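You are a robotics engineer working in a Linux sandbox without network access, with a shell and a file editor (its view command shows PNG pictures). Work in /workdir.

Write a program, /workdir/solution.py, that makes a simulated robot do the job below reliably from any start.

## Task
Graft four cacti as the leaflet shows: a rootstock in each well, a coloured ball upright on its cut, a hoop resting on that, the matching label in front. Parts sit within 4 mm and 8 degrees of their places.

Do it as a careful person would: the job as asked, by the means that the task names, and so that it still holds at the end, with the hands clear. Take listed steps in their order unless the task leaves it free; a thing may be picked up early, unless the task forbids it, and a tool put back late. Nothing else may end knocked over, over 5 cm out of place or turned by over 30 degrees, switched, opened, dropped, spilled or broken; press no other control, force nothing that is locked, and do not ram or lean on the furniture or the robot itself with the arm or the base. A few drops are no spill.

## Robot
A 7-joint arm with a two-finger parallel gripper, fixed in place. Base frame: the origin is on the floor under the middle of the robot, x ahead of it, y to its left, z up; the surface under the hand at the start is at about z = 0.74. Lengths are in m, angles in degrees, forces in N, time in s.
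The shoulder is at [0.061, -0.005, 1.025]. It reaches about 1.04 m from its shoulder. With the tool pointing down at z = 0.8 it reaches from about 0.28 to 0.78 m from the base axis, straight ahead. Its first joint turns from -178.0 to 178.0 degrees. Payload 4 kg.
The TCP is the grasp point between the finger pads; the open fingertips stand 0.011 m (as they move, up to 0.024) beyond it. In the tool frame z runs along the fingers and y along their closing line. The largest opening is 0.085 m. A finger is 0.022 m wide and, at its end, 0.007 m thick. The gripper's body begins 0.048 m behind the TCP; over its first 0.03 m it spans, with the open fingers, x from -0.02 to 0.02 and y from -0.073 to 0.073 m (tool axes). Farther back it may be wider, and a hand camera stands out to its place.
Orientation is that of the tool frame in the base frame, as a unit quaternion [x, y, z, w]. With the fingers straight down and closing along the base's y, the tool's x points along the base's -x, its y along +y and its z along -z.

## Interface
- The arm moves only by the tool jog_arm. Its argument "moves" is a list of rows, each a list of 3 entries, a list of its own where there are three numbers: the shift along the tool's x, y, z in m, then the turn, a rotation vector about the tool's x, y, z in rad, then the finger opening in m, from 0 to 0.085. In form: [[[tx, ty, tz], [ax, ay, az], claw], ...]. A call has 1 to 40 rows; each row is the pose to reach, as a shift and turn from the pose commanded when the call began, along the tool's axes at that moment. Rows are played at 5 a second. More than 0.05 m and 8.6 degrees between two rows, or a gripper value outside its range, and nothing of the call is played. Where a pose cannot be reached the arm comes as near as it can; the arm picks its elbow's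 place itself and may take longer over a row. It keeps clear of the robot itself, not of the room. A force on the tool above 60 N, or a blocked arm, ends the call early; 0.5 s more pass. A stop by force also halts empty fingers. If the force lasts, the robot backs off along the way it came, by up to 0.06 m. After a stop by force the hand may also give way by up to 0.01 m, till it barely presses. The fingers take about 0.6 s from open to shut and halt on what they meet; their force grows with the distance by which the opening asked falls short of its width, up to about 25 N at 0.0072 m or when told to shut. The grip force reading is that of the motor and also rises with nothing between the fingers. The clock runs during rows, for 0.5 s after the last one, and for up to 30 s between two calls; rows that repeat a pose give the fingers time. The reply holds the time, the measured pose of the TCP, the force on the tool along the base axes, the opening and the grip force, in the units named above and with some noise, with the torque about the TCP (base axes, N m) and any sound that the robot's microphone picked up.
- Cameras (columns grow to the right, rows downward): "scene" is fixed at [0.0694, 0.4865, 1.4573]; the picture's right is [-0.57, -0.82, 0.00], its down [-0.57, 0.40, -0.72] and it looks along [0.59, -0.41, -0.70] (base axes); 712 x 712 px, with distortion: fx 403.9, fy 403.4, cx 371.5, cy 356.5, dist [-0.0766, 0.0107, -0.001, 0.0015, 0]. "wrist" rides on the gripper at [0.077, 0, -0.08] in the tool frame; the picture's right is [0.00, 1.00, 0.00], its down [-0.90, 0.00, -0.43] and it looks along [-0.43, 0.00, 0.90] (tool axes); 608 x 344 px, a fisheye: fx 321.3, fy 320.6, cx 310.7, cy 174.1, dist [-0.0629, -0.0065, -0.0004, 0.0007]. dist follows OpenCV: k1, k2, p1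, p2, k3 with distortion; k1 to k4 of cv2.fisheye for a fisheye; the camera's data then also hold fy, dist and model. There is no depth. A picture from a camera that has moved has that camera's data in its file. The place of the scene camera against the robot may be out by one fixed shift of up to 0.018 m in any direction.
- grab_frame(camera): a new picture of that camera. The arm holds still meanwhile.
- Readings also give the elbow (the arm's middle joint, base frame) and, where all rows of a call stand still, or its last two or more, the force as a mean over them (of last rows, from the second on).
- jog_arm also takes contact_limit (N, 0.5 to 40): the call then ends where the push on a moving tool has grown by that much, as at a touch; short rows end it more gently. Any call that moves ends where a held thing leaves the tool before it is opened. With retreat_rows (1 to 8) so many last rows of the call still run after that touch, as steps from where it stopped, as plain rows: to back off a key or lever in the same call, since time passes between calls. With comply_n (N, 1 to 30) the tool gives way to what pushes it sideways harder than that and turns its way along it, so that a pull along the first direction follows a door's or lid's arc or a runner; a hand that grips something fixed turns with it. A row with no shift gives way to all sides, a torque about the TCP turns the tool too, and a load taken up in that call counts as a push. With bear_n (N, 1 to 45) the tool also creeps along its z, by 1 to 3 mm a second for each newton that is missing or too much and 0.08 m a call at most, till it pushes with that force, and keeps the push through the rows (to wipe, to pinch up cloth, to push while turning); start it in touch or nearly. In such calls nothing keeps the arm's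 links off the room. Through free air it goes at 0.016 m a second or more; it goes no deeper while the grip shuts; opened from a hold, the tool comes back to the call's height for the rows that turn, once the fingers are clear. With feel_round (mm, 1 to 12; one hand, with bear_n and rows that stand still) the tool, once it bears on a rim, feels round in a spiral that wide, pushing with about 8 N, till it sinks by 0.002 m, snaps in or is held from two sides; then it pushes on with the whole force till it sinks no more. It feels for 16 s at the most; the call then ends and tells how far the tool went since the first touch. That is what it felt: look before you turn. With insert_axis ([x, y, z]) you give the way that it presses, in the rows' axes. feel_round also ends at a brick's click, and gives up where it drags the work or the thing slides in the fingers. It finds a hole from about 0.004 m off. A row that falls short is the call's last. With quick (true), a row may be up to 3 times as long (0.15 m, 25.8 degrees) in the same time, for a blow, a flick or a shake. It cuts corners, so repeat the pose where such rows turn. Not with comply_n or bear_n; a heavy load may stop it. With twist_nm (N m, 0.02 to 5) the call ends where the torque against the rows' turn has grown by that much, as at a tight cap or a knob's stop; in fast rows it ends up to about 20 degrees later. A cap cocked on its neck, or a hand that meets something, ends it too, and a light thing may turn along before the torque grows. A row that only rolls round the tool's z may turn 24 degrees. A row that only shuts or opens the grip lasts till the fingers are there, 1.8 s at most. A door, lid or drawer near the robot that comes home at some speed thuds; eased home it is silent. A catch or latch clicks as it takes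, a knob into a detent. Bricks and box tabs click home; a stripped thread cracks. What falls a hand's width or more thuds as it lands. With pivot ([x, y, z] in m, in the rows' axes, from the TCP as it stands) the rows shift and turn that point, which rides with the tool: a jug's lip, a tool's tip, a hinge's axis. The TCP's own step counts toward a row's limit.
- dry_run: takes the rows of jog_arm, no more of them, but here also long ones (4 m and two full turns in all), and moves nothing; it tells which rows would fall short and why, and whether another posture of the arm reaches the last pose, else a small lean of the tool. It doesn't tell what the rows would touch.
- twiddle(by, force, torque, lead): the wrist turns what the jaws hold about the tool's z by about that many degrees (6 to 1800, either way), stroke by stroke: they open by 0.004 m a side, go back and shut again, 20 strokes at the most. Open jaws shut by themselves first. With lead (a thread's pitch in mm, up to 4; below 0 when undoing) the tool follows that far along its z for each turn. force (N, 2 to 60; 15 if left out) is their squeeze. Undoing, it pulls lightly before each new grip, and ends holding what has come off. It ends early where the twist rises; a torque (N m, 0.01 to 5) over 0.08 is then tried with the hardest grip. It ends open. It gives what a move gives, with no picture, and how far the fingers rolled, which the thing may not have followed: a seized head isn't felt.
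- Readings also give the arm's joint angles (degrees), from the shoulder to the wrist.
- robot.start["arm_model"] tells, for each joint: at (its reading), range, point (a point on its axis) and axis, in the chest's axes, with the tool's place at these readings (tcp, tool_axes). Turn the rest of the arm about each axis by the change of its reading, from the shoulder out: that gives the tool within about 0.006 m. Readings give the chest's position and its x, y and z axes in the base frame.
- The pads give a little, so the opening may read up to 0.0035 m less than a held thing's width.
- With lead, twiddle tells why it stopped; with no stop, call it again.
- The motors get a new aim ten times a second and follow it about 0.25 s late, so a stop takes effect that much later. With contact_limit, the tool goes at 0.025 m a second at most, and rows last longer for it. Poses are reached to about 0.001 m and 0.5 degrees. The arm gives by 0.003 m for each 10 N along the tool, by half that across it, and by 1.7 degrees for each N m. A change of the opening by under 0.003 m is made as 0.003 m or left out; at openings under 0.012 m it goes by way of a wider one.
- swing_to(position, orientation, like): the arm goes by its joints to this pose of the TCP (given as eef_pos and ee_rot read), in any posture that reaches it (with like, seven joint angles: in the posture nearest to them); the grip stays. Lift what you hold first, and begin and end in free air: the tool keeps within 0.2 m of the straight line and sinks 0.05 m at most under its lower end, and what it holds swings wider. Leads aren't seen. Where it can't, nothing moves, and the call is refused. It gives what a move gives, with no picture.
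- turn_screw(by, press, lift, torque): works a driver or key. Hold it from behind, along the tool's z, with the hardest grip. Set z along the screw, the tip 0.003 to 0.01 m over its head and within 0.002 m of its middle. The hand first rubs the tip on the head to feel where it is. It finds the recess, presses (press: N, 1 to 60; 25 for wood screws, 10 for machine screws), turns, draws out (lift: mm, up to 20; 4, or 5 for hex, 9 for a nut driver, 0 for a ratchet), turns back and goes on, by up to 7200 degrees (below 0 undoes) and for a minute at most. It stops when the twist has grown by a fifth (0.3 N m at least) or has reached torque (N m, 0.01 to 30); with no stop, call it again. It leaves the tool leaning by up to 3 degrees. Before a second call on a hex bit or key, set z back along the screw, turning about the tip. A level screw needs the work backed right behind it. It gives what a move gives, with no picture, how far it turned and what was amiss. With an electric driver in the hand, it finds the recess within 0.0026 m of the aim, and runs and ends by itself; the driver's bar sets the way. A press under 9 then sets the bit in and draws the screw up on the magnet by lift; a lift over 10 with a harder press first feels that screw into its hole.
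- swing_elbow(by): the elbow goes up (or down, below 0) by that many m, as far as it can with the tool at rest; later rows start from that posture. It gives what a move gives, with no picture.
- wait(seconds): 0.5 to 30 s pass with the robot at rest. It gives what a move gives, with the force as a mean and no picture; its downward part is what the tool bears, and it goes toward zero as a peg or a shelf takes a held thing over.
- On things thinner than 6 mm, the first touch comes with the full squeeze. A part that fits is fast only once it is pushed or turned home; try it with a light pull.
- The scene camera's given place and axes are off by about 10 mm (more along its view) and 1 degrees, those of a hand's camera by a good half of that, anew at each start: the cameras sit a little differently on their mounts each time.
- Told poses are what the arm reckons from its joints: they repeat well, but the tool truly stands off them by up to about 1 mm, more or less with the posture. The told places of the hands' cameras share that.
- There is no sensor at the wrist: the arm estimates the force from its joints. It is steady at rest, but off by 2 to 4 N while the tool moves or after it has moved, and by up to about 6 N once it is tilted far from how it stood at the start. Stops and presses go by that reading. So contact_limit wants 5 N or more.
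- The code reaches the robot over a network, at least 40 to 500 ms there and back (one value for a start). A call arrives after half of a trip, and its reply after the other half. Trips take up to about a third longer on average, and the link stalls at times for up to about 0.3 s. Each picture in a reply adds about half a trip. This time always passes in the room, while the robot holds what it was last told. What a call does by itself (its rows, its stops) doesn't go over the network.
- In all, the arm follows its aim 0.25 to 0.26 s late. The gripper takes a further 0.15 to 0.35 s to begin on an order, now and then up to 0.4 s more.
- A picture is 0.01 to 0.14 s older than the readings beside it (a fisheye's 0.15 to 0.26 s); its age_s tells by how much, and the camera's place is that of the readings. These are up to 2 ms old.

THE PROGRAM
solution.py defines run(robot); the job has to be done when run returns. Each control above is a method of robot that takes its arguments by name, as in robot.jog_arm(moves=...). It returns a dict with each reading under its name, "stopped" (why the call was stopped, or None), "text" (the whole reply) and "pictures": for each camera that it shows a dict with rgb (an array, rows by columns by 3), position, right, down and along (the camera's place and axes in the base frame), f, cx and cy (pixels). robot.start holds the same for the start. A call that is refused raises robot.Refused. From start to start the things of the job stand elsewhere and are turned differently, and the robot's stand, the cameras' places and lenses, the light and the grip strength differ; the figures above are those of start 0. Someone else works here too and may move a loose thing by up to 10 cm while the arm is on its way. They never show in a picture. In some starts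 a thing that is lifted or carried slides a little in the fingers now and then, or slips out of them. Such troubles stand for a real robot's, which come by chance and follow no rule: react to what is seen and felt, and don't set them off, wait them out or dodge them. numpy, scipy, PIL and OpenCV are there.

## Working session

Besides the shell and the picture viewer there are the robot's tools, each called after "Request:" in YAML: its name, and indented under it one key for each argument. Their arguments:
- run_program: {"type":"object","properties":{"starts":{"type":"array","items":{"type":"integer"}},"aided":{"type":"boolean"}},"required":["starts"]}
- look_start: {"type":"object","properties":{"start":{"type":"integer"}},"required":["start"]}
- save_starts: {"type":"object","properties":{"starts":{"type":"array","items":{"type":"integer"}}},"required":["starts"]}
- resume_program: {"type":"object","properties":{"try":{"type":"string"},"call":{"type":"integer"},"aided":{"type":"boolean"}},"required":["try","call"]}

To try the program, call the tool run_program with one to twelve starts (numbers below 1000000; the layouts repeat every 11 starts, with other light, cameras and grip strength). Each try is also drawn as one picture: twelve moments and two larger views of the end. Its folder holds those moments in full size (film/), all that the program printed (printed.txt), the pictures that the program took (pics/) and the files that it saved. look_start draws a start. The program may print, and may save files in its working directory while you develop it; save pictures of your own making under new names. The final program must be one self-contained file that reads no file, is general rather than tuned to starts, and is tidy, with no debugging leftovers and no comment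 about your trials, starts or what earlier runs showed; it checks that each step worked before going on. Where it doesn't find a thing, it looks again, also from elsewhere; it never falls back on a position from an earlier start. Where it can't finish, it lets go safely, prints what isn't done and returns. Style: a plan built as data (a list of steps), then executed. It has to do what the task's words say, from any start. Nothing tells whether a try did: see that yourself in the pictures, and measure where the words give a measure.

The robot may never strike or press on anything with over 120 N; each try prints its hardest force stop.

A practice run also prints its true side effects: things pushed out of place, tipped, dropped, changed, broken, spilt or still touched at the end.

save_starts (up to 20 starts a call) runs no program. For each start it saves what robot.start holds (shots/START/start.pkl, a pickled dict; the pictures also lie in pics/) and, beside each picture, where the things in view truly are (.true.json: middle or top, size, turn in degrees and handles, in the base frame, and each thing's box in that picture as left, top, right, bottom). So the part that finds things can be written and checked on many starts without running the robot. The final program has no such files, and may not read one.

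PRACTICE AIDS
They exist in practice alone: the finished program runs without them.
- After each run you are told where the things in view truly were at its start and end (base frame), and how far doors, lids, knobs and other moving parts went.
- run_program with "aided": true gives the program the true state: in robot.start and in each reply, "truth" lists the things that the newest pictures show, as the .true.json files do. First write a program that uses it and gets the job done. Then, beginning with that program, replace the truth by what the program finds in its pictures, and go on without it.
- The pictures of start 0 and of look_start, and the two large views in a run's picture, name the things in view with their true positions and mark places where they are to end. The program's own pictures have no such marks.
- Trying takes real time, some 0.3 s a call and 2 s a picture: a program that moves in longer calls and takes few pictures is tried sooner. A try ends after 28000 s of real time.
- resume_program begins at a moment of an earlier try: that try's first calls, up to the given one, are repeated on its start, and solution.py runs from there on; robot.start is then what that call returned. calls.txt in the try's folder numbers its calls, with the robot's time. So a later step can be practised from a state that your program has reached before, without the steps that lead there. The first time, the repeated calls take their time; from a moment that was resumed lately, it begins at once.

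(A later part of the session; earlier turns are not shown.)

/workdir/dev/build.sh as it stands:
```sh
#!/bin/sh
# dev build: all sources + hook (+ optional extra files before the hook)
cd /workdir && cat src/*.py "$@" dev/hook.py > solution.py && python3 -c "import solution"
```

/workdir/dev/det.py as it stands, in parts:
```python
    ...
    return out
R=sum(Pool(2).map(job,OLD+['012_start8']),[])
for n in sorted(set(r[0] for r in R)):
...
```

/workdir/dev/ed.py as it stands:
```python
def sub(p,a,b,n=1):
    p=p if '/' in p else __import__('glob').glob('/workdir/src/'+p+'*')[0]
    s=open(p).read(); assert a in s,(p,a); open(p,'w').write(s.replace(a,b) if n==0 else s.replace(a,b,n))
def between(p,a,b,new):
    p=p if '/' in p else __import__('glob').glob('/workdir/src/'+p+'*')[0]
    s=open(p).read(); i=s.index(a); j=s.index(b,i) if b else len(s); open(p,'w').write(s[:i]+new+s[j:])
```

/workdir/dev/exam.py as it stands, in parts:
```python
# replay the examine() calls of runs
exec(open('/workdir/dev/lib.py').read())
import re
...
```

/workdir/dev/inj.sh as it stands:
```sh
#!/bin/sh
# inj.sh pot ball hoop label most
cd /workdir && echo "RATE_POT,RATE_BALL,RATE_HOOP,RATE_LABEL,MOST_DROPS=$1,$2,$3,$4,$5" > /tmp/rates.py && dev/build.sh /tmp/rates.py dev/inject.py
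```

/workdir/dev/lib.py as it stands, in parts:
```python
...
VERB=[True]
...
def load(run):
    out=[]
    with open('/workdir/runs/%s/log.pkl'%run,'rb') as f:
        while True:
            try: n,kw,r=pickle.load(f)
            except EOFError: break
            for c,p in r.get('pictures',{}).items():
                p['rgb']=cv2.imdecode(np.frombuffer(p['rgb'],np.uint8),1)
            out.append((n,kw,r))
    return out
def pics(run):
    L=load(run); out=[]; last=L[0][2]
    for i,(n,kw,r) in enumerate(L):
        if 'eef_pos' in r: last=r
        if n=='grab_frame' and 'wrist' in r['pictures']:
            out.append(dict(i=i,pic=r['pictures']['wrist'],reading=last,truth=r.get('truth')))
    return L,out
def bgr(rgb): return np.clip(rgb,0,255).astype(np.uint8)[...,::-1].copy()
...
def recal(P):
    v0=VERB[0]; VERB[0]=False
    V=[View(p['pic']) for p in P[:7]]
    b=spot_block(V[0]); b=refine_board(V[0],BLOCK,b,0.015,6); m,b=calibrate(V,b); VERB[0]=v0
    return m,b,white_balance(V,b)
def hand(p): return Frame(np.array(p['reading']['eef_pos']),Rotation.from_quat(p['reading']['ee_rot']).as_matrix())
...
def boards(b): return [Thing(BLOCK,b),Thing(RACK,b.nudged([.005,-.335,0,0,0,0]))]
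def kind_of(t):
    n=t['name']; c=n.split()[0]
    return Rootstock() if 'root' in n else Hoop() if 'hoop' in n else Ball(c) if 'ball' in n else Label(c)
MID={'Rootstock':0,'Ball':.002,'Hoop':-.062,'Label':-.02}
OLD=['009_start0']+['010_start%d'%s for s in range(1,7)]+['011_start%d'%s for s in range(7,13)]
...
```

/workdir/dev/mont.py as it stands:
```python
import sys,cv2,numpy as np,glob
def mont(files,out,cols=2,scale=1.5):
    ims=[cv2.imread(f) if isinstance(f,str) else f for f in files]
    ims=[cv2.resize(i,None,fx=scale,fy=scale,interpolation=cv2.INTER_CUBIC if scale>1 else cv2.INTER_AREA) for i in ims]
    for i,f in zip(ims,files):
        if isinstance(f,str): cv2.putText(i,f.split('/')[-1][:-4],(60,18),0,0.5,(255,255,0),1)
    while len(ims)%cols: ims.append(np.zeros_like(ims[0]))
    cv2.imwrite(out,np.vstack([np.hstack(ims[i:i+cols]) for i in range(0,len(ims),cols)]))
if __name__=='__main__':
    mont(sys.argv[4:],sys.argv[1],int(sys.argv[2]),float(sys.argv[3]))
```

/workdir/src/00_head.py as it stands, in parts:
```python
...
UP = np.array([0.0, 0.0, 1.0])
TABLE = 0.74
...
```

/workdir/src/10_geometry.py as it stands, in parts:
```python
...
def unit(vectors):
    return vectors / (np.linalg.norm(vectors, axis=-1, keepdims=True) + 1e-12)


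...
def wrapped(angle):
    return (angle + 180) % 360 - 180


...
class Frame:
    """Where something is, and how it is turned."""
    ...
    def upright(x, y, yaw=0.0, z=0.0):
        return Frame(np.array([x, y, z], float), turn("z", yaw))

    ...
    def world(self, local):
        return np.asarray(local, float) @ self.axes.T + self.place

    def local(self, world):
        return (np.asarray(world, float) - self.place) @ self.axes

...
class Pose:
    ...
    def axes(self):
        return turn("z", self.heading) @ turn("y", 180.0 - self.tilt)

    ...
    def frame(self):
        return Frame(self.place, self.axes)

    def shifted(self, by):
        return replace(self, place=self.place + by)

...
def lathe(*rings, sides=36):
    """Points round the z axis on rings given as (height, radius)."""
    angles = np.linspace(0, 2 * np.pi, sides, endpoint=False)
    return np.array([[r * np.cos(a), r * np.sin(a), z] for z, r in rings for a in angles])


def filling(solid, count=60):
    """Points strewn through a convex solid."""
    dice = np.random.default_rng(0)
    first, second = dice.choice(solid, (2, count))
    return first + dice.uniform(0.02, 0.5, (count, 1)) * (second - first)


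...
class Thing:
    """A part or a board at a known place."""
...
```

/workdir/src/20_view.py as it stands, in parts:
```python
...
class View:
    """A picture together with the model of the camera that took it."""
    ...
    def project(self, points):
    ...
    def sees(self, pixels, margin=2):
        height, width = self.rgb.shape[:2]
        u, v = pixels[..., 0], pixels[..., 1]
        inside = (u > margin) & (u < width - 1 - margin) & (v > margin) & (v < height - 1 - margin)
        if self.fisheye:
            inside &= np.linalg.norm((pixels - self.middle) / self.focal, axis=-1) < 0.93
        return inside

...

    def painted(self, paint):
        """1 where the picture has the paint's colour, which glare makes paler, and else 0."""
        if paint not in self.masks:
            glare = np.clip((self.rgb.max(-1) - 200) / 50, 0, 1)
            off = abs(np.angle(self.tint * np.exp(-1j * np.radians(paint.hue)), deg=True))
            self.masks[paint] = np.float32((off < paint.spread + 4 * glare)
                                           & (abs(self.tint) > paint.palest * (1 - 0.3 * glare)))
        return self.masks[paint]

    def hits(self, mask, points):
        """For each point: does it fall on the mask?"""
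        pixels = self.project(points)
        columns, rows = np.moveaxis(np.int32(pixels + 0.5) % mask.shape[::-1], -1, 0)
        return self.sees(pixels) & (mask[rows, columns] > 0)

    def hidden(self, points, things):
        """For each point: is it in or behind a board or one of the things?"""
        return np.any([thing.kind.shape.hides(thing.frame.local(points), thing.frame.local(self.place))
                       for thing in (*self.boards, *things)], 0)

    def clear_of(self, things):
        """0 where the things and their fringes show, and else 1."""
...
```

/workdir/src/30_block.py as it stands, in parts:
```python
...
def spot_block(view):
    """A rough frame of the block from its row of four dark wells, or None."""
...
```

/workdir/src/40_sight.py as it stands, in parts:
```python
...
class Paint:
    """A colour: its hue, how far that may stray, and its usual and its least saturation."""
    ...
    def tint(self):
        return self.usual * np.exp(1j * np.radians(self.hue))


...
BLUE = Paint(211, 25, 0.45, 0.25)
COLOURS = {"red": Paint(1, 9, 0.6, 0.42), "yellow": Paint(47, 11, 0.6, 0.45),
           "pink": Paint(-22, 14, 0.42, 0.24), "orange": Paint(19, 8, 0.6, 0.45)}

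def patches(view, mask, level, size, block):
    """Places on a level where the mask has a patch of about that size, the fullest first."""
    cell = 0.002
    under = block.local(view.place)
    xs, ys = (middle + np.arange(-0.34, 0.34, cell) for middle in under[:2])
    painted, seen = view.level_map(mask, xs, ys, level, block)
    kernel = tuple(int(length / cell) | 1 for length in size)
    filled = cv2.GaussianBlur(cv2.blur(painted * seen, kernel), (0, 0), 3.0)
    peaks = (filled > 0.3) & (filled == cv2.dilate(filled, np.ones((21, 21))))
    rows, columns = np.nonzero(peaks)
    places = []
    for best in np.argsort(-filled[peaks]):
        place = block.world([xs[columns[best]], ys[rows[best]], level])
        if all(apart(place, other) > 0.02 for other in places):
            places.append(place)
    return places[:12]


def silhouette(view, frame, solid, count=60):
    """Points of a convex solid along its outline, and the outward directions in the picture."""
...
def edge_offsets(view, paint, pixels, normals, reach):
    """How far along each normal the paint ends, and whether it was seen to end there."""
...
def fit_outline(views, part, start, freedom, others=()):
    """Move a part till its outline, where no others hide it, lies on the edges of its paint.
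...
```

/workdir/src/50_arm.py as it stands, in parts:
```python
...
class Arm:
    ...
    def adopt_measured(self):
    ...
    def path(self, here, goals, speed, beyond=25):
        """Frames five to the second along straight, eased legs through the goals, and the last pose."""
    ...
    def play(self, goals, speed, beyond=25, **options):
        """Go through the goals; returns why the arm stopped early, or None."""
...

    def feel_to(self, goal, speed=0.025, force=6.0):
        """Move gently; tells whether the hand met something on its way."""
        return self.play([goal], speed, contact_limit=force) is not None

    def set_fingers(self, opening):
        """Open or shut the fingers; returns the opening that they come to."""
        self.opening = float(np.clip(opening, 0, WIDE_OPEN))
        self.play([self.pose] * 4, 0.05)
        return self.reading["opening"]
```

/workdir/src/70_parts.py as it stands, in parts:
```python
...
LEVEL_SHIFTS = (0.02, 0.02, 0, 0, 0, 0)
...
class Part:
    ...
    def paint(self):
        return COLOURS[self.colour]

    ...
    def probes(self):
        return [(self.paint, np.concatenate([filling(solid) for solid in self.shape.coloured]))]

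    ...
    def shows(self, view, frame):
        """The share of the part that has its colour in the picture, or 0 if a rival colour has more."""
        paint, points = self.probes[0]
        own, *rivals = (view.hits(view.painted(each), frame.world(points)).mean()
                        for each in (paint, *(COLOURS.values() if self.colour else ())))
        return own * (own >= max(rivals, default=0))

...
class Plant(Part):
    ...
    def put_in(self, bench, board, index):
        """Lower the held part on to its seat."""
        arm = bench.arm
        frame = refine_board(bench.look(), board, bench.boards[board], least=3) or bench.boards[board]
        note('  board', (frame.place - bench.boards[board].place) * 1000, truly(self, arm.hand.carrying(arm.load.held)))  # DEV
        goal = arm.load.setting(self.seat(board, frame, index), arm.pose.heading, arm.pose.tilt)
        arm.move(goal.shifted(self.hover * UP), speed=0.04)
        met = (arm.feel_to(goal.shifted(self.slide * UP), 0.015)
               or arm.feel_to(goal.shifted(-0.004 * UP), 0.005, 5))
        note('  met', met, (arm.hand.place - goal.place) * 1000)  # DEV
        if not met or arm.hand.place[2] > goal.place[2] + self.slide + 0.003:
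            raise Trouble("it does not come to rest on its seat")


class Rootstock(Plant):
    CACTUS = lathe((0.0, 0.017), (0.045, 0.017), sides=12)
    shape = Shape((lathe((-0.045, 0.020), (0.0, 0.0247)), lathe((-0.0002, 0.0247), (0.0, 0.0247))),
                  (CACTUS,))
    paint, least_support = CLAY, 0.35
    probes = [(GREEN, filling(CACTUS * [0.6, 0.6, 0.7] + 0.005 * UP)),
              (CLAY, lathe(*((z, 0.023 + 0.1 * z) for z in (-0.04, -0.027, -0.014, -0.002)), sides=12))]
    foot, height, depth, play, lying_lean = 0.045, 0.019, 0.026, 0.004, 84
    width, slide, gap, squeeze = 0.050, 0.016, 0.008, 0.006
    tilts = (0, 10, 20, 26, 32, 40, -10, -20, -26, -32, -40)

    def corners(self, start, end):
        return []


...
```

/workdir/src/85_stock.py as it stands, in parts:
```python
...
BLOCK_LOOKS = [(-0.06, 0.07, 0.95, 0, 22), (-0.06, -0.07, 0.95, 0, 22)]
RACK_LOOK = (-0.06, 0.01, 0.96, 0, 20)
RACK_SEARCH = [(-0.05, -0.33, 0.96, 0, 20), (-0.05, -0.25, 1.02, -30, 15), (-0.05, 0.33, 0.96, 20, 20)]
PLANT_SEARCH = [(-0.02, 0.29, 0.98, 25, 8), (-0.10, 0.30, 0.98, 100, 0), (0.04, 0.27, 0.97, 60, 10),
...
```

View /workdir/v/m1.png

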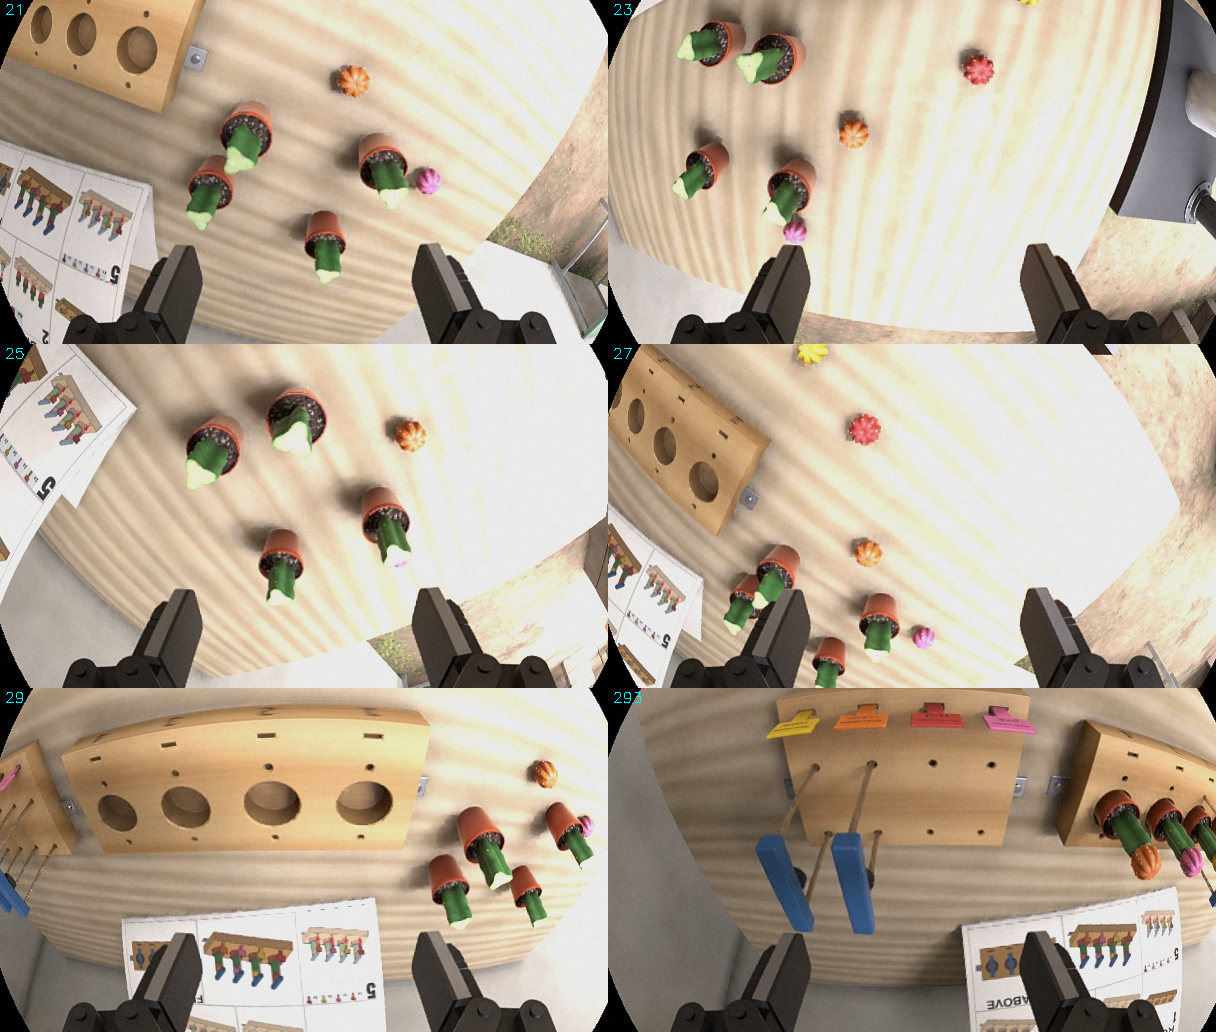

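```bash
cd /workdir && export OMP_NUM_THREADS=1 && cat > dev/hues.py <<'E'
exec(open('/workdir/dev/lib.py').read()); VERB[0]=False
from multiprocessing import Pool
import collections
def job(run):
    cv2.setNumThreads(1)
    L,P=pics(run); m,b,g=recal(P); out=collections.defaultdict(list)
    for p in P[7::3]:
        if p['reading']['opening']<0.08 or not p['truth']: continue
        v=View(p['pic'],m,g,boards(b))
        for t in p['truth']:
            k=kind_of(t)
            if not k.colour or t['tilt']>3: continue
            f=Frame.upright(*t['centre'][:2],b.yaw,t['centre'][2]-MID[type(k).__name__])
            if np.linalg.norm(f.place-v.place)>0.4: continue
            if isinstance(k,Label) and unit(f.local(v.place))[0]>-0.15: continue
            px=v.project(f.world(filling(k.shape.solids[0])*.7))
            if not v.sees(px).all(): continue
            z=v.tint[tuple(np.round(px[:,::-1]).astype(int).T)]; z=z[abs(z)>.2]
            if len(z)>50 and abs(np.median(np.angle(z,deg=True))-k.paint.hue)<25: out[str(k)].append((np.median(np.angle(z,deg=True)),np.median(abs(z))))
    return run,g,out
runs=sorted(os.path.basename(d) for a in sys.argv[1:] for d in glob.glob('/workdir/runs/'+a+('' if 'start' in a else '_*')))
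K=[c+' '+k for k in('label','ball') for c in('pink','red','orange','yellow')]
print(' '*22,*['%-11s'%k[:11] for k in K])
for run,g,o in Pool(2).map(job,runs):
    print('%-6s'%run.replace('_start','/'),'%.2f %.2f %.2f '%tuple(g),*['%3.0f %3.0f .%02.0f'%(*np.percentile(np.array(o[k])[:,0],[10,90]),100*np.percentile(np.array(o[k])[:,1],20)) if o[k] else ' '*11 for k in K])
E
python3 dev/hues.py 009 010 011 012 013
```

```text
                       pink label  red label   orange labe yellow labe pink ball   red ball    orange ball yellow ball
009/0  1.02 1.00 1.00  -19 -17 .41   4   5 .64  22  22 .65  45  45 .67 -23 -18 .38              19  19 .59  44  44 .57
010/1  1.18 1.06 1.00  -22 -21 .41              22  23 .64  46  46 .66 -27 -24 .37   0   1 .54  19  20 .55            
010/2  1.00 1.01 1.03  -22 -20 .41   4   5 .64  22  23 .66  45  46 .67 -27 -26 .38   0   1 .54  19  19 .54            
010/3  1.00 1.07 1.14  -31 -31 .38              23  23 .63  48  48 .65 -39 -34 .34  -1   1 .54  18  20 .51  47  47 .54
010/4  1.00 1.05 1.09  -17 -17 .42              22  22 .65  44  44 .67 -21 -17 .39   2   2 .55  19  20 .54            
010/5  1.11 1.08 1.00  -14 -14 .43              22  22 .65  44  44 .67 -12 -12 .41   3   4 .48  27  39 .39  60  60 .45
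010/6  1.00 1.04 1.07  -21 -21 .41              23  23 .65             -24 -18 .38   2   2 .59  19  21 .54  46  46 .58
011/1  1.18 1.06 1.00  -22 -21 .41   3   4 .63  22  23 .64  46  47 .66 -27 -25 .37   1   1 .54  19  20 .57  45  45 .55
011/10 1.00 1.00 1.02  -25 -23 .40   3   3 .63  21  23 .62  45  46 .64 -29 -26 .36  -0  -0 .54  19  19 .54  45  45 .57
011/11 1.07 1.04 1.00  -24 -23 .39   3   3 .63  23  24 .64  46  47 .67 -25 -23 .37   1   1 .57  18  19 .55  44  45 .55
011/12 1.08 1.07 1.00  -15 -14 .43   6   6 .66  22  22 .66  44  45 .67 -22 -14 .35   3   4 .53  20  22 .50            
011/2  1.00 1.01 1.03  -21 -21 .41              22  22 .66             -27 -22 .38   1   2 .56  19  19 .54  45  45 .56
011/7  1.00 1.04 1.11  -23 -22 .43   4   4 .67  23  23 .69  46  46 .72 -26 -16 .38   1   2 .55  19  19 .56  45  45 .56
011/8  1.03 1.00 1.00  -21 -20 .40   4   4 .61  22  22 .64  45  45 .64 -29 -22 .36   1   2 .52  19  19 .54  47  47 .50
011/9  1.00 1.06 1.10  -17 -17 .41   5   5 .63  22  23 .65  45  45 .68 -25 -18 .37   2   3 .59  19  21 .51  43  44 .55
012/8  1.03 1.00 1.00  -22 -20 .41   3   5 .61  22  23 .64  45  47 .65 -24 -21 .39   1   2 .55  19  20 .57  43  45 .55
013/1  1.18 1.06 1.00  -22 -21 .41   4   5 .61  22  22 .63  46  46 .66 -25 -22 .39  -1   2 .55  19  20 .56  44  45 .58
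013/5  1.11 1.08 1.00  -15 -12 .43   6   7 .62  22  24 .65  44  52 .68 -21 -13 .40   3   5 .60  17  34 .47  41  45 .63
013/7  1.00 1.04 1.11  -22 -20 .42   4   6 .64  22  23 .66  45  46 .70 -25 -19 .39   2   4 .58  19  20 .56  42  45 .61
013/9  1.00 1.06 1.10  -18 -16 .41   6   7 .61  23  23 .66  45  47 .67 -23 -12 .38   2   3 .57  19  21 .51  42  48 .54
```

```bash
cd /workdir && export OMP_NUM_THREADS=1 && cat > dev/tmp.py <<'E'
exec(open('/workdir/dev/lib.py').read()); VERB[0]=False
L,P=pics('013_start5'); m,b,bal=recal(P); B=boards(b); ims=[]
for p in P:
    if p['i'] not in (21,23,25,27,29,293): continue
    v=View(p['pic'],m,bal,B)
    for t in p['truth']:
        k=kind_of(t)
        if k.colour and k.colour!='pink' and (isinstance(k,Ball)==(p['i']<100)):
            f=Frame.upright(*t['centre'][:2],b.yaw,t['centre'][2]-MID[type(k).__name__]); w=f.world(filling(k.shape.solids[0]))
            print(p['i'],k,[round(v.hits(v.painted(c),w).mean(),2) for c in COLOURS.values()],round(fit_outline([v],k,f,LEVEL_SHIFTS)[1],2))
    if p['i'] in (27,29,293,21):
        im=bgr(v.rgb*.5)
        for c,col in zip(COLOURS.values(),[(0,0,255),(0,255,255),(255,0,255),(0,128,255)]): im[v.painted(c)>0]=col
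        ims.append(im)
mont(ims,'/workdir/v/m1.png',2,1)
E
python3 dev/tmp.py | sed 's/np.float64//g'
```

```text
21 red ball [(0.0), (0.0), (0.0), (0.0)] 0.0
21 yellow ball [(0.0), (0.0), (0.0), (0.0)] 0.0
21 orange ball [(0.0), (0.45), (0.0), (0.43)] 0.9
23 red ball [(0.9), (0.0), (0.0), (0.07)] 0.9
23 yellow ball [(0.0), (0.03), (0.0), (0.0)] 0.33
23 orange ball [(0.0), (0.5), (0.0), (0.4)] 0.77
25 red ball [(0.0), (0.0), (0.0), (0.0)] 0.0
25 yellow ball [(0.0), (0.0), (0.0), (0.0)] 0.0
25 orange ball [(0.0), (0.27), (0.0), (0.45)] 0.7
27 red ball [(0.88), (0.0), (0.0), (0.18)] 0.92
27 yellow ball [(0.0), (0.63), (0.0), (0.0)] 1.0
27 orange ball [(0.0), (0.48), (0.0), (0.43)] 0.68
29 red ball [(0.0), (0.0), (0.0), (0.0)] 0.0
29 yellow ball [(0.0), (0.0), (0.0), (0.0)] 0.0
29 orange ball [(0.0), (0.32), (0.0), (0.58)] 0.7
293 red label [(0.38), (0.0), (0.0), (0.35)] 0.86
293 yellow label [(0.0), (0.78), (0.0), (0.0)] 0.86
293 orange label [(0.0), (0.0), (0.0), (0.85)] 0.86
```

View /workdir/v/m1.png

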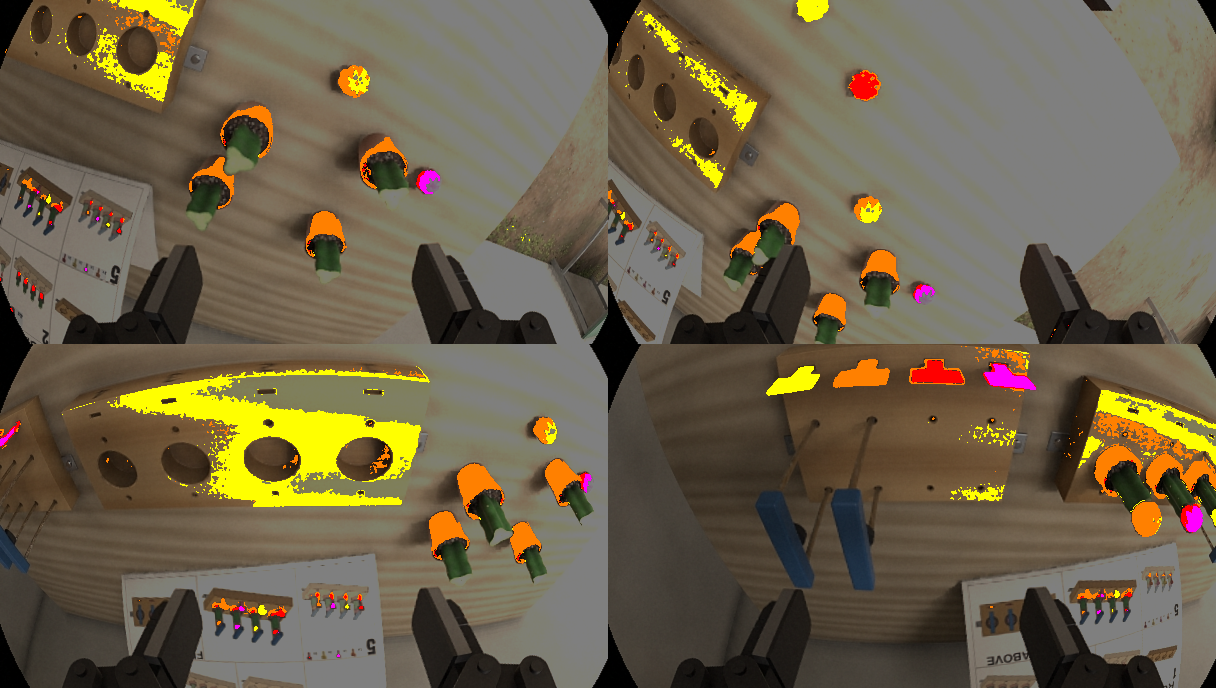

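Request:
save_starts:
  starts: [100,101,102,103,104,105,106,107,108,109,110,111,112,113,114,115,116,117,118,119]

```text
shots/100: start.pkl, pics/000_scene.true.json, pics/000_wrist.true.json
shots/101: start.pkl, pics/000_scene.true.json, pics/000_wrist.true.json
shots/102: start.pkl, pics/000_scene.true.json, pics/000_wrist.true.json
shots/103: start.pkl, pics/000_scene.true.json, pics/000_wrist.true.json
shots/104: start.pkl, pics/000_scene.true.json, pics/000_wrist.true.json
shots/105: start.pkl, pics/000_scene.true.json, pics/000_wrist.true.json
shots/106: start.pkl, pics/000_scene.true.json, pics/000_wrist.true.json
shots/107: start.pkl, pics/000_scene.true.json, pics/000_wrist.true.json
shots/108: start.pkl, pics/000_scene.true.json, pics/000_wrist.true.json
shots/109: start.pkl, pics/000_scene.true.json, pics/000_wrist.true.json
shots/110: start.pkl, pics/000_scene.true.json, pics/000_wrist.true.json
shots/111: start.pkl, pics/000_scene.true.json, pics/000_wrist.true.json
shots/112: start.pkl, pics/000_scene.true.json, pics/000_wrist.true.json
shots/113: start.pkl, pics/000_scene.true.json, pics/000_wrist.true.json
shots/114: start.pkl, pics/000_scene.true.json, pics/000_wrist.true.json
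shots/115: start.pkl, pics/000_scene.true.json, pics/000_wrist.true.json
shots/116: start.pkl, pics/000_scene.true.json, pics/000_wrist.true.json
shots/117: start.pkl, pics/000_scene.true.json, pics/000_wrist.true.json
shots/118: start.pkl, pics/000_scene.true.json, pics/000_wrist.true.json
shots/119: start.pkl, pics/000_scene.true.json, pics/000_wrist.true.json
```

Request:
save_starts:
  starts: [120,121,122,123,124,125,126,127,128,129,130,131,132,133,134,135,136,137,138,139]

```text
shots/120: start.pkl, pics/000_scene.true.json, pics/000_wrist.true.json
shots/121: start.pkl, pics/000_scene.true.json, pics/000_wrist.true.json
shots/122: start.pkl, pics/000_scene.true.json, pics/000_wrist.true.json
shots/123: start.pkl, pics/000_scene.true.json, pics/000_wrist.true.json
shots/124: start.pkl, pics/000_scene.true.json, pics/000_wrist.true.json
shots/125: start.pkl, pics/000_scene.true.json, pics/000_wrist.true.json
shots/126: start.pkl, pics/000_scene.true.json, pics/000_wrist.true.json
shots/127: start.pkl, pics/000_scene.true.json, pics/000_wrist.true.json
shots/128: start.pkl, pics/000_scene.true.json, pics/000_wrist.true.json
shots/129: start.pkl, pics/000_scene.true.json, pics/000_wrist.true.json
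shots/130: start.pkl, pics/000_scene.true.json, pics/000_wrist.true.json
shots/131: start.pkl, pics/000_scene.true.json, pics/000_wrist.true.json
shots/132: start.pkl, pics/000_scene.true.json, pics/000_wrist.true.json
shots/133: start.pkl, pics/000_scene.true.json, pics/000_wrist.true.json
shots/134: start.pkl, pics/000_scene.true.json, pics/000_wrist.true.json
shots/135: start.pkl, pics/000_scene.true.json, pics/000_wrist.true.json
shots/136: start.pkl, pics/000_scene.true.json, pics/000_wrist.true.json
shots/137: start.pkl, pics/000_scene.true.json, pics/000_wrist.true.json
shots/138: start.pkl, pics/000_scene.true.json, pics/000_wrist.true.json
shots/139: start.pkl, pics/000_scene.true.json, pics/000_wrist.true.json
```

```bash
cd /workdir && export OMP_NUM_THREADS=1 && cat > dev/tmp2.py <<'E'
exec(open('/workdir/dev/lib.py').read()); VERB[0]=False
ims=[]; out=[]
for s in range(100,140):
    d=pickle.load(open('shots/%d/start.pkl'%s,'rb')); w=np.asarray(d['pictures']['wrist']['rgb'])
    b=spot_block(View(d['pictures']['scene']))
    i=cv2.resize(bgr(w),None,fx=.3,fy=.3,interpolation=cv2.INTER_AREA); cv2.putText(i,str(s),(4,14),0,0.5,(255,255,0),1); ims.append(i)
    g=w[...,1].astype(np.float32); noise=np.median(abs(g-cv2.GaussianBlur(g,(0,0),1))[20:220,100:500])
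    out.append('%d:%s c%.2f m%d n%.1f'%(s,'' if b else 'NOBLOCK',(w[:230,...,0]>250).mean(),np.median(w[:230,...,1]),noise))
print(' | '.join(out)); mont(ims,'/workdir/v/m1.png',7,1)
E
python3 dev/tmp2.py
```

```text
100: c0.06 m160 n1.4 | 101: c0.00 m110 n1.1 | 102: c0.00 m157 n1.0 | 103: c0.00 m121 n0.7 | 104: c0.04 m116 n0.6 | 105: c0.02 m129 n1.4 | 106: c0.03 m118 n0.5 | 107: c0.00 m139 n0.9 | 108: c0.00 m142 n0.5 | 109: c0.00 m132 n0.9 | 110: c0.05 m156 n0.8 | 111: c0.02 m146 n0.6 | 112:NOBLOCK c0.00 m150 n1.4 | 113: c0.04 m160 n1.2 | 114: c0.00 m147 n0.9 | 115: c0.00 m128 n0.6 | 116: c0.00 m132 n0.6 | 117: c0.00 m135 n1.1 | 118: c0.00 m111 n1.0 | 119: c0.00 m100 n0.7 | 120: c0.03 m145 n0.6 | 121: c0.00 m138 n0.6 | 122: c0.40 m190 n1.1 | 123: c0.06 m129 n0.9 | 124: c0.00 m143 n1.3 | 125: c0.00 m146 n1.1 | 126: c0.00 m107 n0.5 | 127: c0.00 m128 n0.7 | 128: c0.00 m117 n0.5 | 129: c0.04 m149 n1.0 | 130: c0.00 m119 n0.4 | 131: c0.00 m117 n0.9 | 132: c0.00 m135 n0.5 | 133: c0.01 m135 n0.7 | 134: c0.00 m148 n0.7 | 135: c0.00 m117 n1.1 | 136: c0.00 m124 n1.1 | 137: c0.00 m93 n0.7 | 138: c0.00 m126 n1.4 | 139:NOBLOCK c0.00 m149 n1.0
```

View /workdir/v/m1.png

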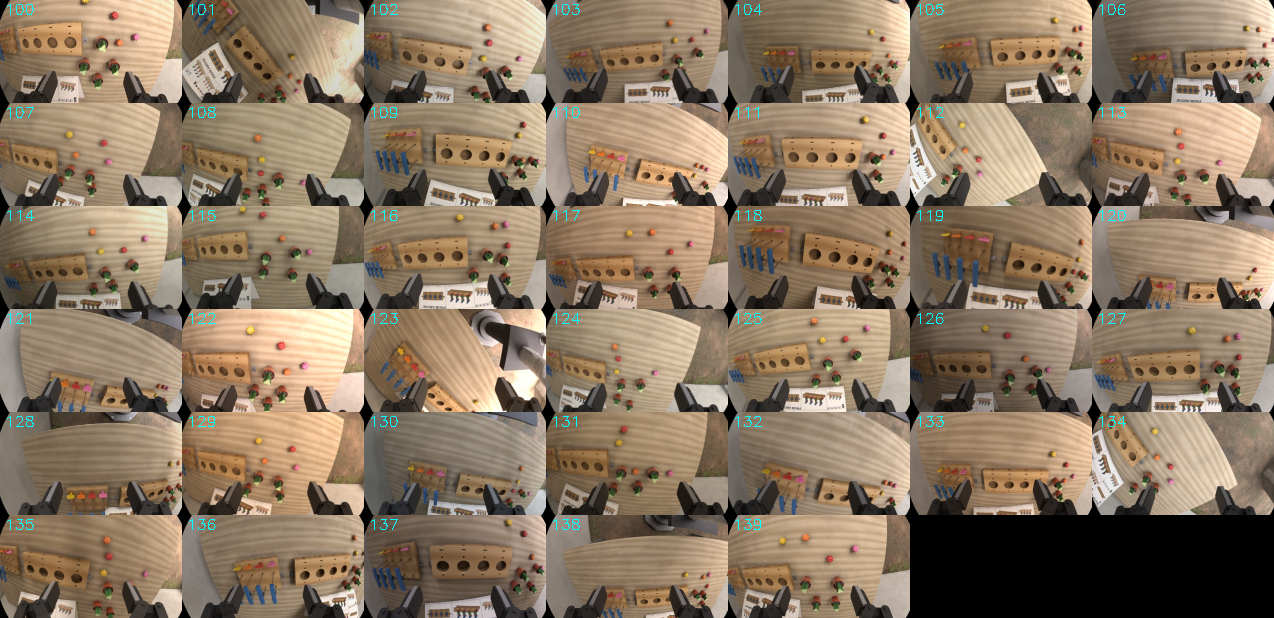

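```bash
cd /workdir && export OMP_NUM_THREADS=1 && python3 - <<'E'
exec(open('dev/ed.py').read())
between('20','    def painted(','    def hits(','''    def painted(self, paint):
        """1 where the picture has the paint's colour, and else 0.

        Glare drives hues away from red and makes colours paler, nearly as pale as the boards.
        """
        if paint not in self.masks:
            glare = np.clip((self.rgb[..., 0] - 225) / 28, 0, 1)
            off = wrapped(np.angle(self.tint, deg=True) * (1 - 0.25 * glare) - paint.hue)
            palest = paint.palest * (1 - 0.3 * glare * self.clear_of(self.boards))
            self.masks[paint] = np.float32((abs(off) < paint.spread + 4 * glare)
                                           & (abs(self.tint) > palest))
        return self.masks[paint]

''')
between('40','COLOURS = ','\n\ndef patches','''COLOURS = {"red": Paint(2, 10, 0.6, 0.42), "yellow": Paint(46, 10, 0.6, 0.45),
           "pink": Paint(-25, 17, 0.42, 0.24), "orange": Paint(20, 8, 0.6, 0.46)}
''')
between('70','        """The share of the part that has its colour in the picture, or 0','        return own','''        """The share of the part's core that has its colour in the picture, or 0 if another prevails."""
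        points = filling(self.shape.coloured[0]) if self.colour else self.probes[0][1]
        core = frame.world(0.7 * points + 0.3 * points.mean(0))
        own, *rivals = (view.hits(view.painted(paint), core).mean()
                        for paint in (self.probes[0][0], *(COLOURS.values() if self.colour else ())))
''')
between('50','    def feel_to(','    def set_fingers','''    def feel_to(self, goal, speed=0.025, force=6.0):
        """Move gently; tells whether the hand met something on its way."""
        stopped = self.play([goal], speed, contact_limit=force)
        held_back = np.linalg.norm(self.hand.place - goal.place) > 0.0025
        if held_back:
            self.adopt_measured()
        return bool(stopped or held_back)

''')
sub('70','arm.feel_to(goal.shifted(-0.004 * UP), 0.005, 5))','arm.feel_to(goal.shifted(-0.007 * UP), 0.005, 5))')
E
python3 dev/tmp.py | sed 's/np.float64//g' | grep -v "0.0$"
cat > dev/tmp2.py <<'E'
exec(open('/workdir/dev/lib.py').read()); VERB[0]=False
import multiprocessing as mp
def job(run):
    L,P=pics(run); m,b,bal=recal(P); B=boards(b); out=[]
    for p in P[7:30]:
        if p['reading']['opening']<0.06: continue
        v=View(p['pic'],m,bal,B)
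        for t in p['truth']:
            k=kind_of(t)
            if not isinstance(k,Rootstock) or t['tilt']>3 or t['centre'][2]>.79: continue
            f=Frame(np.array(t['centre']),np.eye(3)); d=np.linalg.norm(f.place-v.place)
            if d>0.33 or k.shows(v,f)<0.85: continue
            for j,s in enumerate(k.shape.coloured):
                pt,n=silhouette(v,f,s); w=f.world(pt); px=v.project(w); o,fo=edge_offsets(v,k.paint,px,n,4)
                fo&=~v.hidden(w+0.0005*n@v.axes[:,:2].T,[Thing(k,f)])
                n3=n@v.axes[:,:2].T; rad=unit(pt*[1,1,0])
                out+=[(j,z,oo*d/v.focal[0],a,c) for z,oo,a,c in zip(pt[fo,2],o[fo],(n3*rad).sum(1)[fo],n3[fo,2])]
    return out
with mp.Pool(2) as pool: R=np.array(sum(pool.map(job,OLD[:8]+['012_start8','013_start1','013_start7','013_start9']),[]))
for name,s in (('far rim',(R[:,0]==0)&(R[:,1]>-.001)),('foot',(R[:,0]==0)&(R[:,1]<-.044)),('side',(R[:,0]==0)&(R[:,1]>-.04)&(R[:,1]<-.005)),('ring',R[:,0]==1)):
    Q=R[s]; print(name,*['nz%.1f:%.2f(%d)'%(lo+.1,np.median(q)*1000,len(q)) for lo in np.arange(-.8,.8,.2) for q in [Q[(Q[:,4]>lo)&(Q[:,4]<lo+.2),2]] if len(q)>30])
E
python3 dev/tmp2.py
```

```text
21 orange ball [(0.02), (0.02), (0.0), (0.9)] 0.98
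23 red ball [(0.95), (0.0), (0.0), (0.02)] 0.9
23 yellow ball [(0.0), (0.03), (0.0), (0.0)] 0.33
23 orange ball [(0.0), (0.12), (0.0), (0.75)] 1.0
25 orange ball [(0.0), (0.07), (0.0), (0.68)] 0.77
27 red ball [(0.92), (0.0), (0.0), (0.07)] 0.92
27 yellow ball [(0.0), (0.63), (0.0), (0.0)] 1.0
27 orange ball [(0.02), (0.23), (0.0), (0.67)] 0.92
29 orange ball [(0.0), (0.15), (0.0), (0.75)] 0.8
293 red label [(0.55), (0.0), (0.0), (0.32)] 0.86
293 yellow label [(0.0), (0.78), (0.0), (0.0)] 0.86
293 orange label [(0.0), (0.0), (0.0), (0.92)] 0.86
far rim nz-0.5:0.22(255) nz-0.3:0.03(631) nz-0.1:0.05(890) nz0.1:-0.31(867) nz0.3:-0.28(909) nz0.5:-0.05(579)
foot nz-0.5:-0.41(1330) nz-0.3:-0.31(1027) nz-0.1:-0.38(474) nz0.1:-0.32(240) nz0.3:0.05(88)
side nz-0.5:-0.02(419) nz-0.3:0.00(832) nz-0.1:-0.03(531) nz0.1:-0.24(379) nz0.3:-0.07(290)
ring nz-0.5:1.61(2317) nz-0.3:0.99(2286) nz-0.1:0.48(1630) nz0.1:-0.02(1321) nz0.3:-0.21(1165) nz0.5:-0.05(672)
```

View /workdir/v/m1.png

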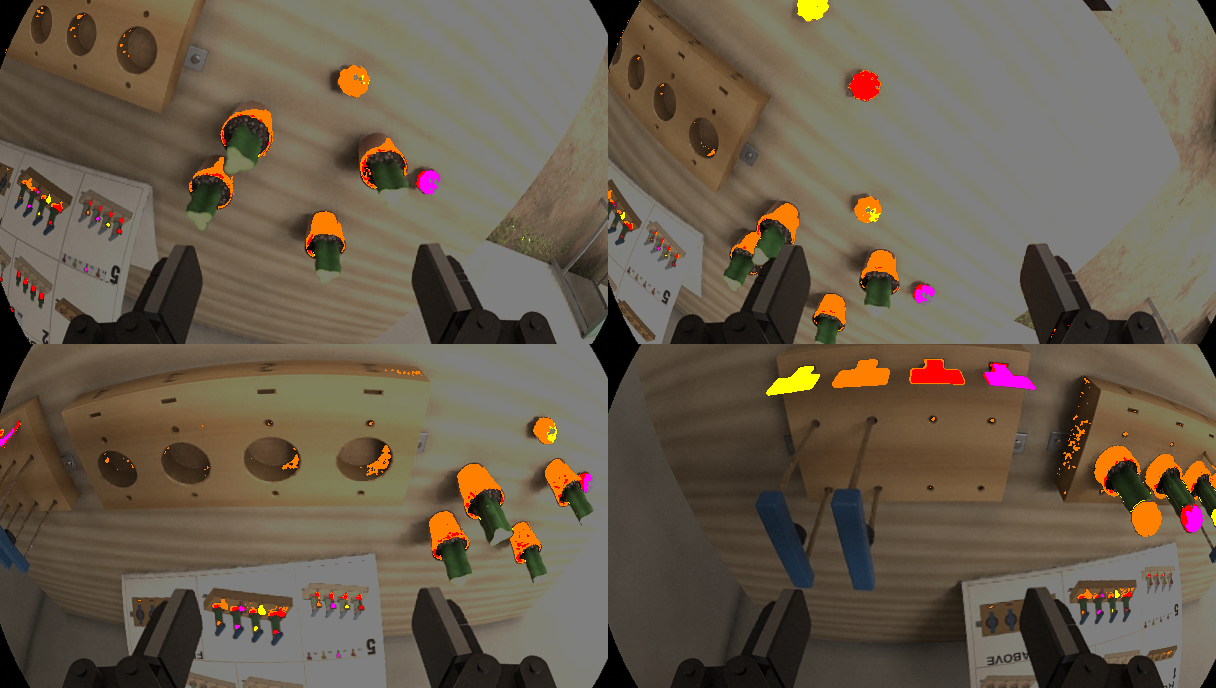

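```bash
cd /workdir && export OMP_NUM_THREADS=1 && python3 - <<'E'
exec(open('dev/ed.py').read())
sub('70','lathe((-0.045, 0.020), (0.0, 0.0247)), lathe((-0.0002, 0.0247), (0.0, 0.0247))','lathe((-0.045, 0.0198), (0.0, 0.0247)), lathe((-0.003, 0.0247), (0.0, 0.0247))')
sub('85','RACK_LOOK = (-0.06, 0.01, 0.96, 0, 20)','RACK_LOOK = (-0.085, 0.005, 0.955, 0, 25)')
sub('85','[(-0.05, -0.33, 0.96, 0, 20), (-0.05, -0.25, 1.02, -30, 15), (-0.05, 0.33, 0.96, 20, 20)]','[(-0.08, -0.33, 0.96, 0, 25), (-0.08, -0.25, 1.02, -30, 20), (-0.08, 0.33, 0.96, 20, 25)]')
E
python3 dev/exam.py root 013_start9 | head -4; python3 dev/det.py; python3 dev/seats.py 3 013; awk '/== the hoop at well 2/{n++} n==1' runs/013_start9/out.txt | grep -v "fit root\|ball" | head -24 | cut -c1-160
```

```text
013_start9@111 rootstock sup 0.76 lean 2 | true at [0.166 0.251 0.785] tilt 0 err [-0.5  0.3  1.4]
013_start9@145 rootstock sup 0.61 lean 86 | true at [0.17  0.218 0.764] tilt 84 err [ 0.1  0.5 -0.1]
013_start9@183 rootstock sup 0.86 lean 1 | true at [0.021 0.278 0.785] tilt 0 err [-0.5 -0.   1.2]
013_start9@225 rootstock sup 0.83 lean 1 | true at [0.02  0.28  0.785] tilt 0 err [-0.6  0.2  1.5]
orange ball 9 9 support [0.93 0.93 0.98 1.  ] shows [0.88 0.94 1.  ] err [0.1 0. ] [0.3 0.5] [0.6 0.8]
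   false 30 0.58,1.00@8/10[475. 107.] 0.57,0.85@3/8[212. 185.] 0.52,0.95@9/8[176. 162.] miss
pink ball 15 15 support [0.67 0.77 0.95 1.  ] shows [0.82 0.9  1.  ] err [-0.5  0.1] [0.8 0.7] [1.8 1.6]
   false 0 miss 5/8[399. 212.]
red ball 10 10 support [0.83 0.92 0.98 1.  ] shows [0.92 0.99 1.  ] err [ 0.3 -0.5] [0.6 0.9] [1.1 2.2]
   false 2 0.42,0.57@8/10[538. 125.] 0.30,0.78@8/10[526. 184.] miss
rootstock 67 67 support [0.62 0.7  0.91 0.98] shows [0.88 1.   1.  ] err [-0.4 -0.4] [0.7 0.9] [2.6 3.3]
   false 29 0.21,0.33@5/8[396. 199.] 0.18,0.52@6/8[78. 88.] 0.14,0.87@5/8[357. 211.] miss
yellow ball 3 2 support [0.83 0.86 0.95 0.99] shows [0.32 0.45 1.  ] err [0. 0.] [0.2 0.3] [0.2 0.3]
   false 0 miss
('B', 'ball', False) 45 shows max 0.00 sup max 0.00 ('013_start1', 166, 'B', 'orange ball', 3)
('B', 'ball', True) 59 shows 0.68/0.90 sup 0.72/0.93 d min [-1.6 -0.9 -1.9] max [1.8 1.8 1.5] ('013_start5', 374, 'B', 'yellow ball', 1) ('013_start9', 594, 'B', 'yellow ball', 1)
('B', 'hoop', False) 65 shows max 0.15 sup max 0.04 ('013_start7', 275, 'B', 'hoop', 3)
('B', 'hoop', True) 39 shows 0.97/1.00 sup 0.79/0.86 d min [-1.4 -1.3 -0.2] max [1.5 0.8 1.2] ('013_start5', 267, 'B', 'hoop', 0) ('013_start5', 454, 'B', 'hoop', 0)
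('B', 'label', False) 86 shows max 0.00 sup max 0.00 ('013_start1', 292, 'B', 'yellow label', 1)
('B', 'label', True) 18 shows 0.98/1.00 sup 0.66/0.84 d min [-1.2 -0.9 -2.3] max [2.3 0.4 0.6] ('013_start7', 404, 'B', 'red label', 0) ('013_start9', 594, 'B', 'orange label', 3)
('B', 'rootstock', False) 15 shows max 0.00 sup max 0.00 ('013_start1', 40, 'B', 'rootstock', 2)
('B', 'rootstock', True) 89 shows 0.93/1.00 sup 0.55/0.69 d min [-1.1 -0.8 -2.3] max [1.6 1.9 0.3] ('013_start9', 594, 'B', 'rootstock', 2) ('013_start9', 594, 'B', 'rootstock', 3)
== the hoop at well 2
  relocate hoop F(0.5427 -0.3786 0.8740 y-10.0 l0.0) P(0.5166 -0.3740 0.8809 h-10.0 t10.0) 0.016 0.0063 P(0.5652 -0.0774 0.8869 h-10.0 t10.0) (1,)
  [pic 459]
  width 0.016 28.5 [0.9, -0.9, 2.6]
  carry lift 0.052 P(0.5166 -0.3740 0.9329 h-10.0 t10.0) P(0.5652 -0.0774 0.9389 h-10.0 t10.0)
  [call 463] None stopped in row 7: the held thing left the tool; the commanded pose is now the measured one
  TROUBLE it slipped out of the fingers
  [pic 467]
  [pic 469]
  [pic 471]
  [pic 473]
  rack F(0.0038 -0.3355 0.0000 y-0.0 l0.0)
   fit hoop 1 F(0.5422 -0.3726 0.8748 y-10.0 l0.0) 0.7895 moved [-0.52  6.01  0.8 ] TRUE-est [ 0.8 -3.4 -0.8] yaw -10.0 tilt 3
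   fit hoop 1 F(0.5324 -0.4314 0.8744 y-10.0 l0.0) 0.9 moved [-1.671 -3.508  0.363] TRUE-est [ 0.6  1.4 -0.4] yaw -10.0 tilt 2
   fit hoop 1 F(0.5233 -0.4800 0.8752 y-10.0 l0.0) 0.9 moved [-2.026 -2.899  1.186] TRUE-est [ 0.7  1.  -1.2] yaw -10.0 tilt 2
   fit hoop 1 F(0.5152 -0.5293 0.8745 y-10.0 l0.0) 0.9643 moved [-1.487 -2.987  0.526] TRUE-est [-0.2  1.3 -0.5] yaw -10.0 tilt 2
   fit red label 1 F(0.4448 -0.4122 0.8019 y-10.0 l0.0) 0.8611 moved [-0.595  0.058 -0.109] TRUE-est [0.2 0.2 0.1] yaw -100.0 tilt 0
   fit yellow label 1 F(0.4275 -0.5105 0.8028 y-10.0 l0.0) 0.7733 moved [-0.501  0.197  0.764] TRUE-est [-0.5  0.5 -0.8] yaw -100.0 tilt 0
   fit pink label 1 F(0.4535 -0.3626 0.8020 y-10.0 l0.0) 0.8219 moved [-0.597  0.375  0.03 ] TRUE-est [ 0.5 -0.4 -0. ] yaw -100.0 tilt 0
   fit orange label 1 F(0.4361 -0.4613 0.8026 y-10.0 l0.0) 0.8333 moved [-0.566  0.159  0.596] TRUE-est [-0.1  0.3 -0.6] yaw -100.0 tilt 0
```

```bash
cd /workdir && export OMP_NUM_THREADS=1 && python3 - <<'E'
exec(open('dev/ed.py').read())
between('85','        base = frame.world(-(part.foot','    return Thing(part, frame)','''        foot = frame.world(-part.foot * UP)
        x, y, _ = foot if isinstance(part, Peg) else frame.place
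        frame = Frame.upright(x, y, yaw, TABLE + part.foot if foot[2] < TABLE + 0.005 else frame.place[2])
''')
E
dev/inj.sh .25 .3 .3 .3 4
```

```text
(no output)
```

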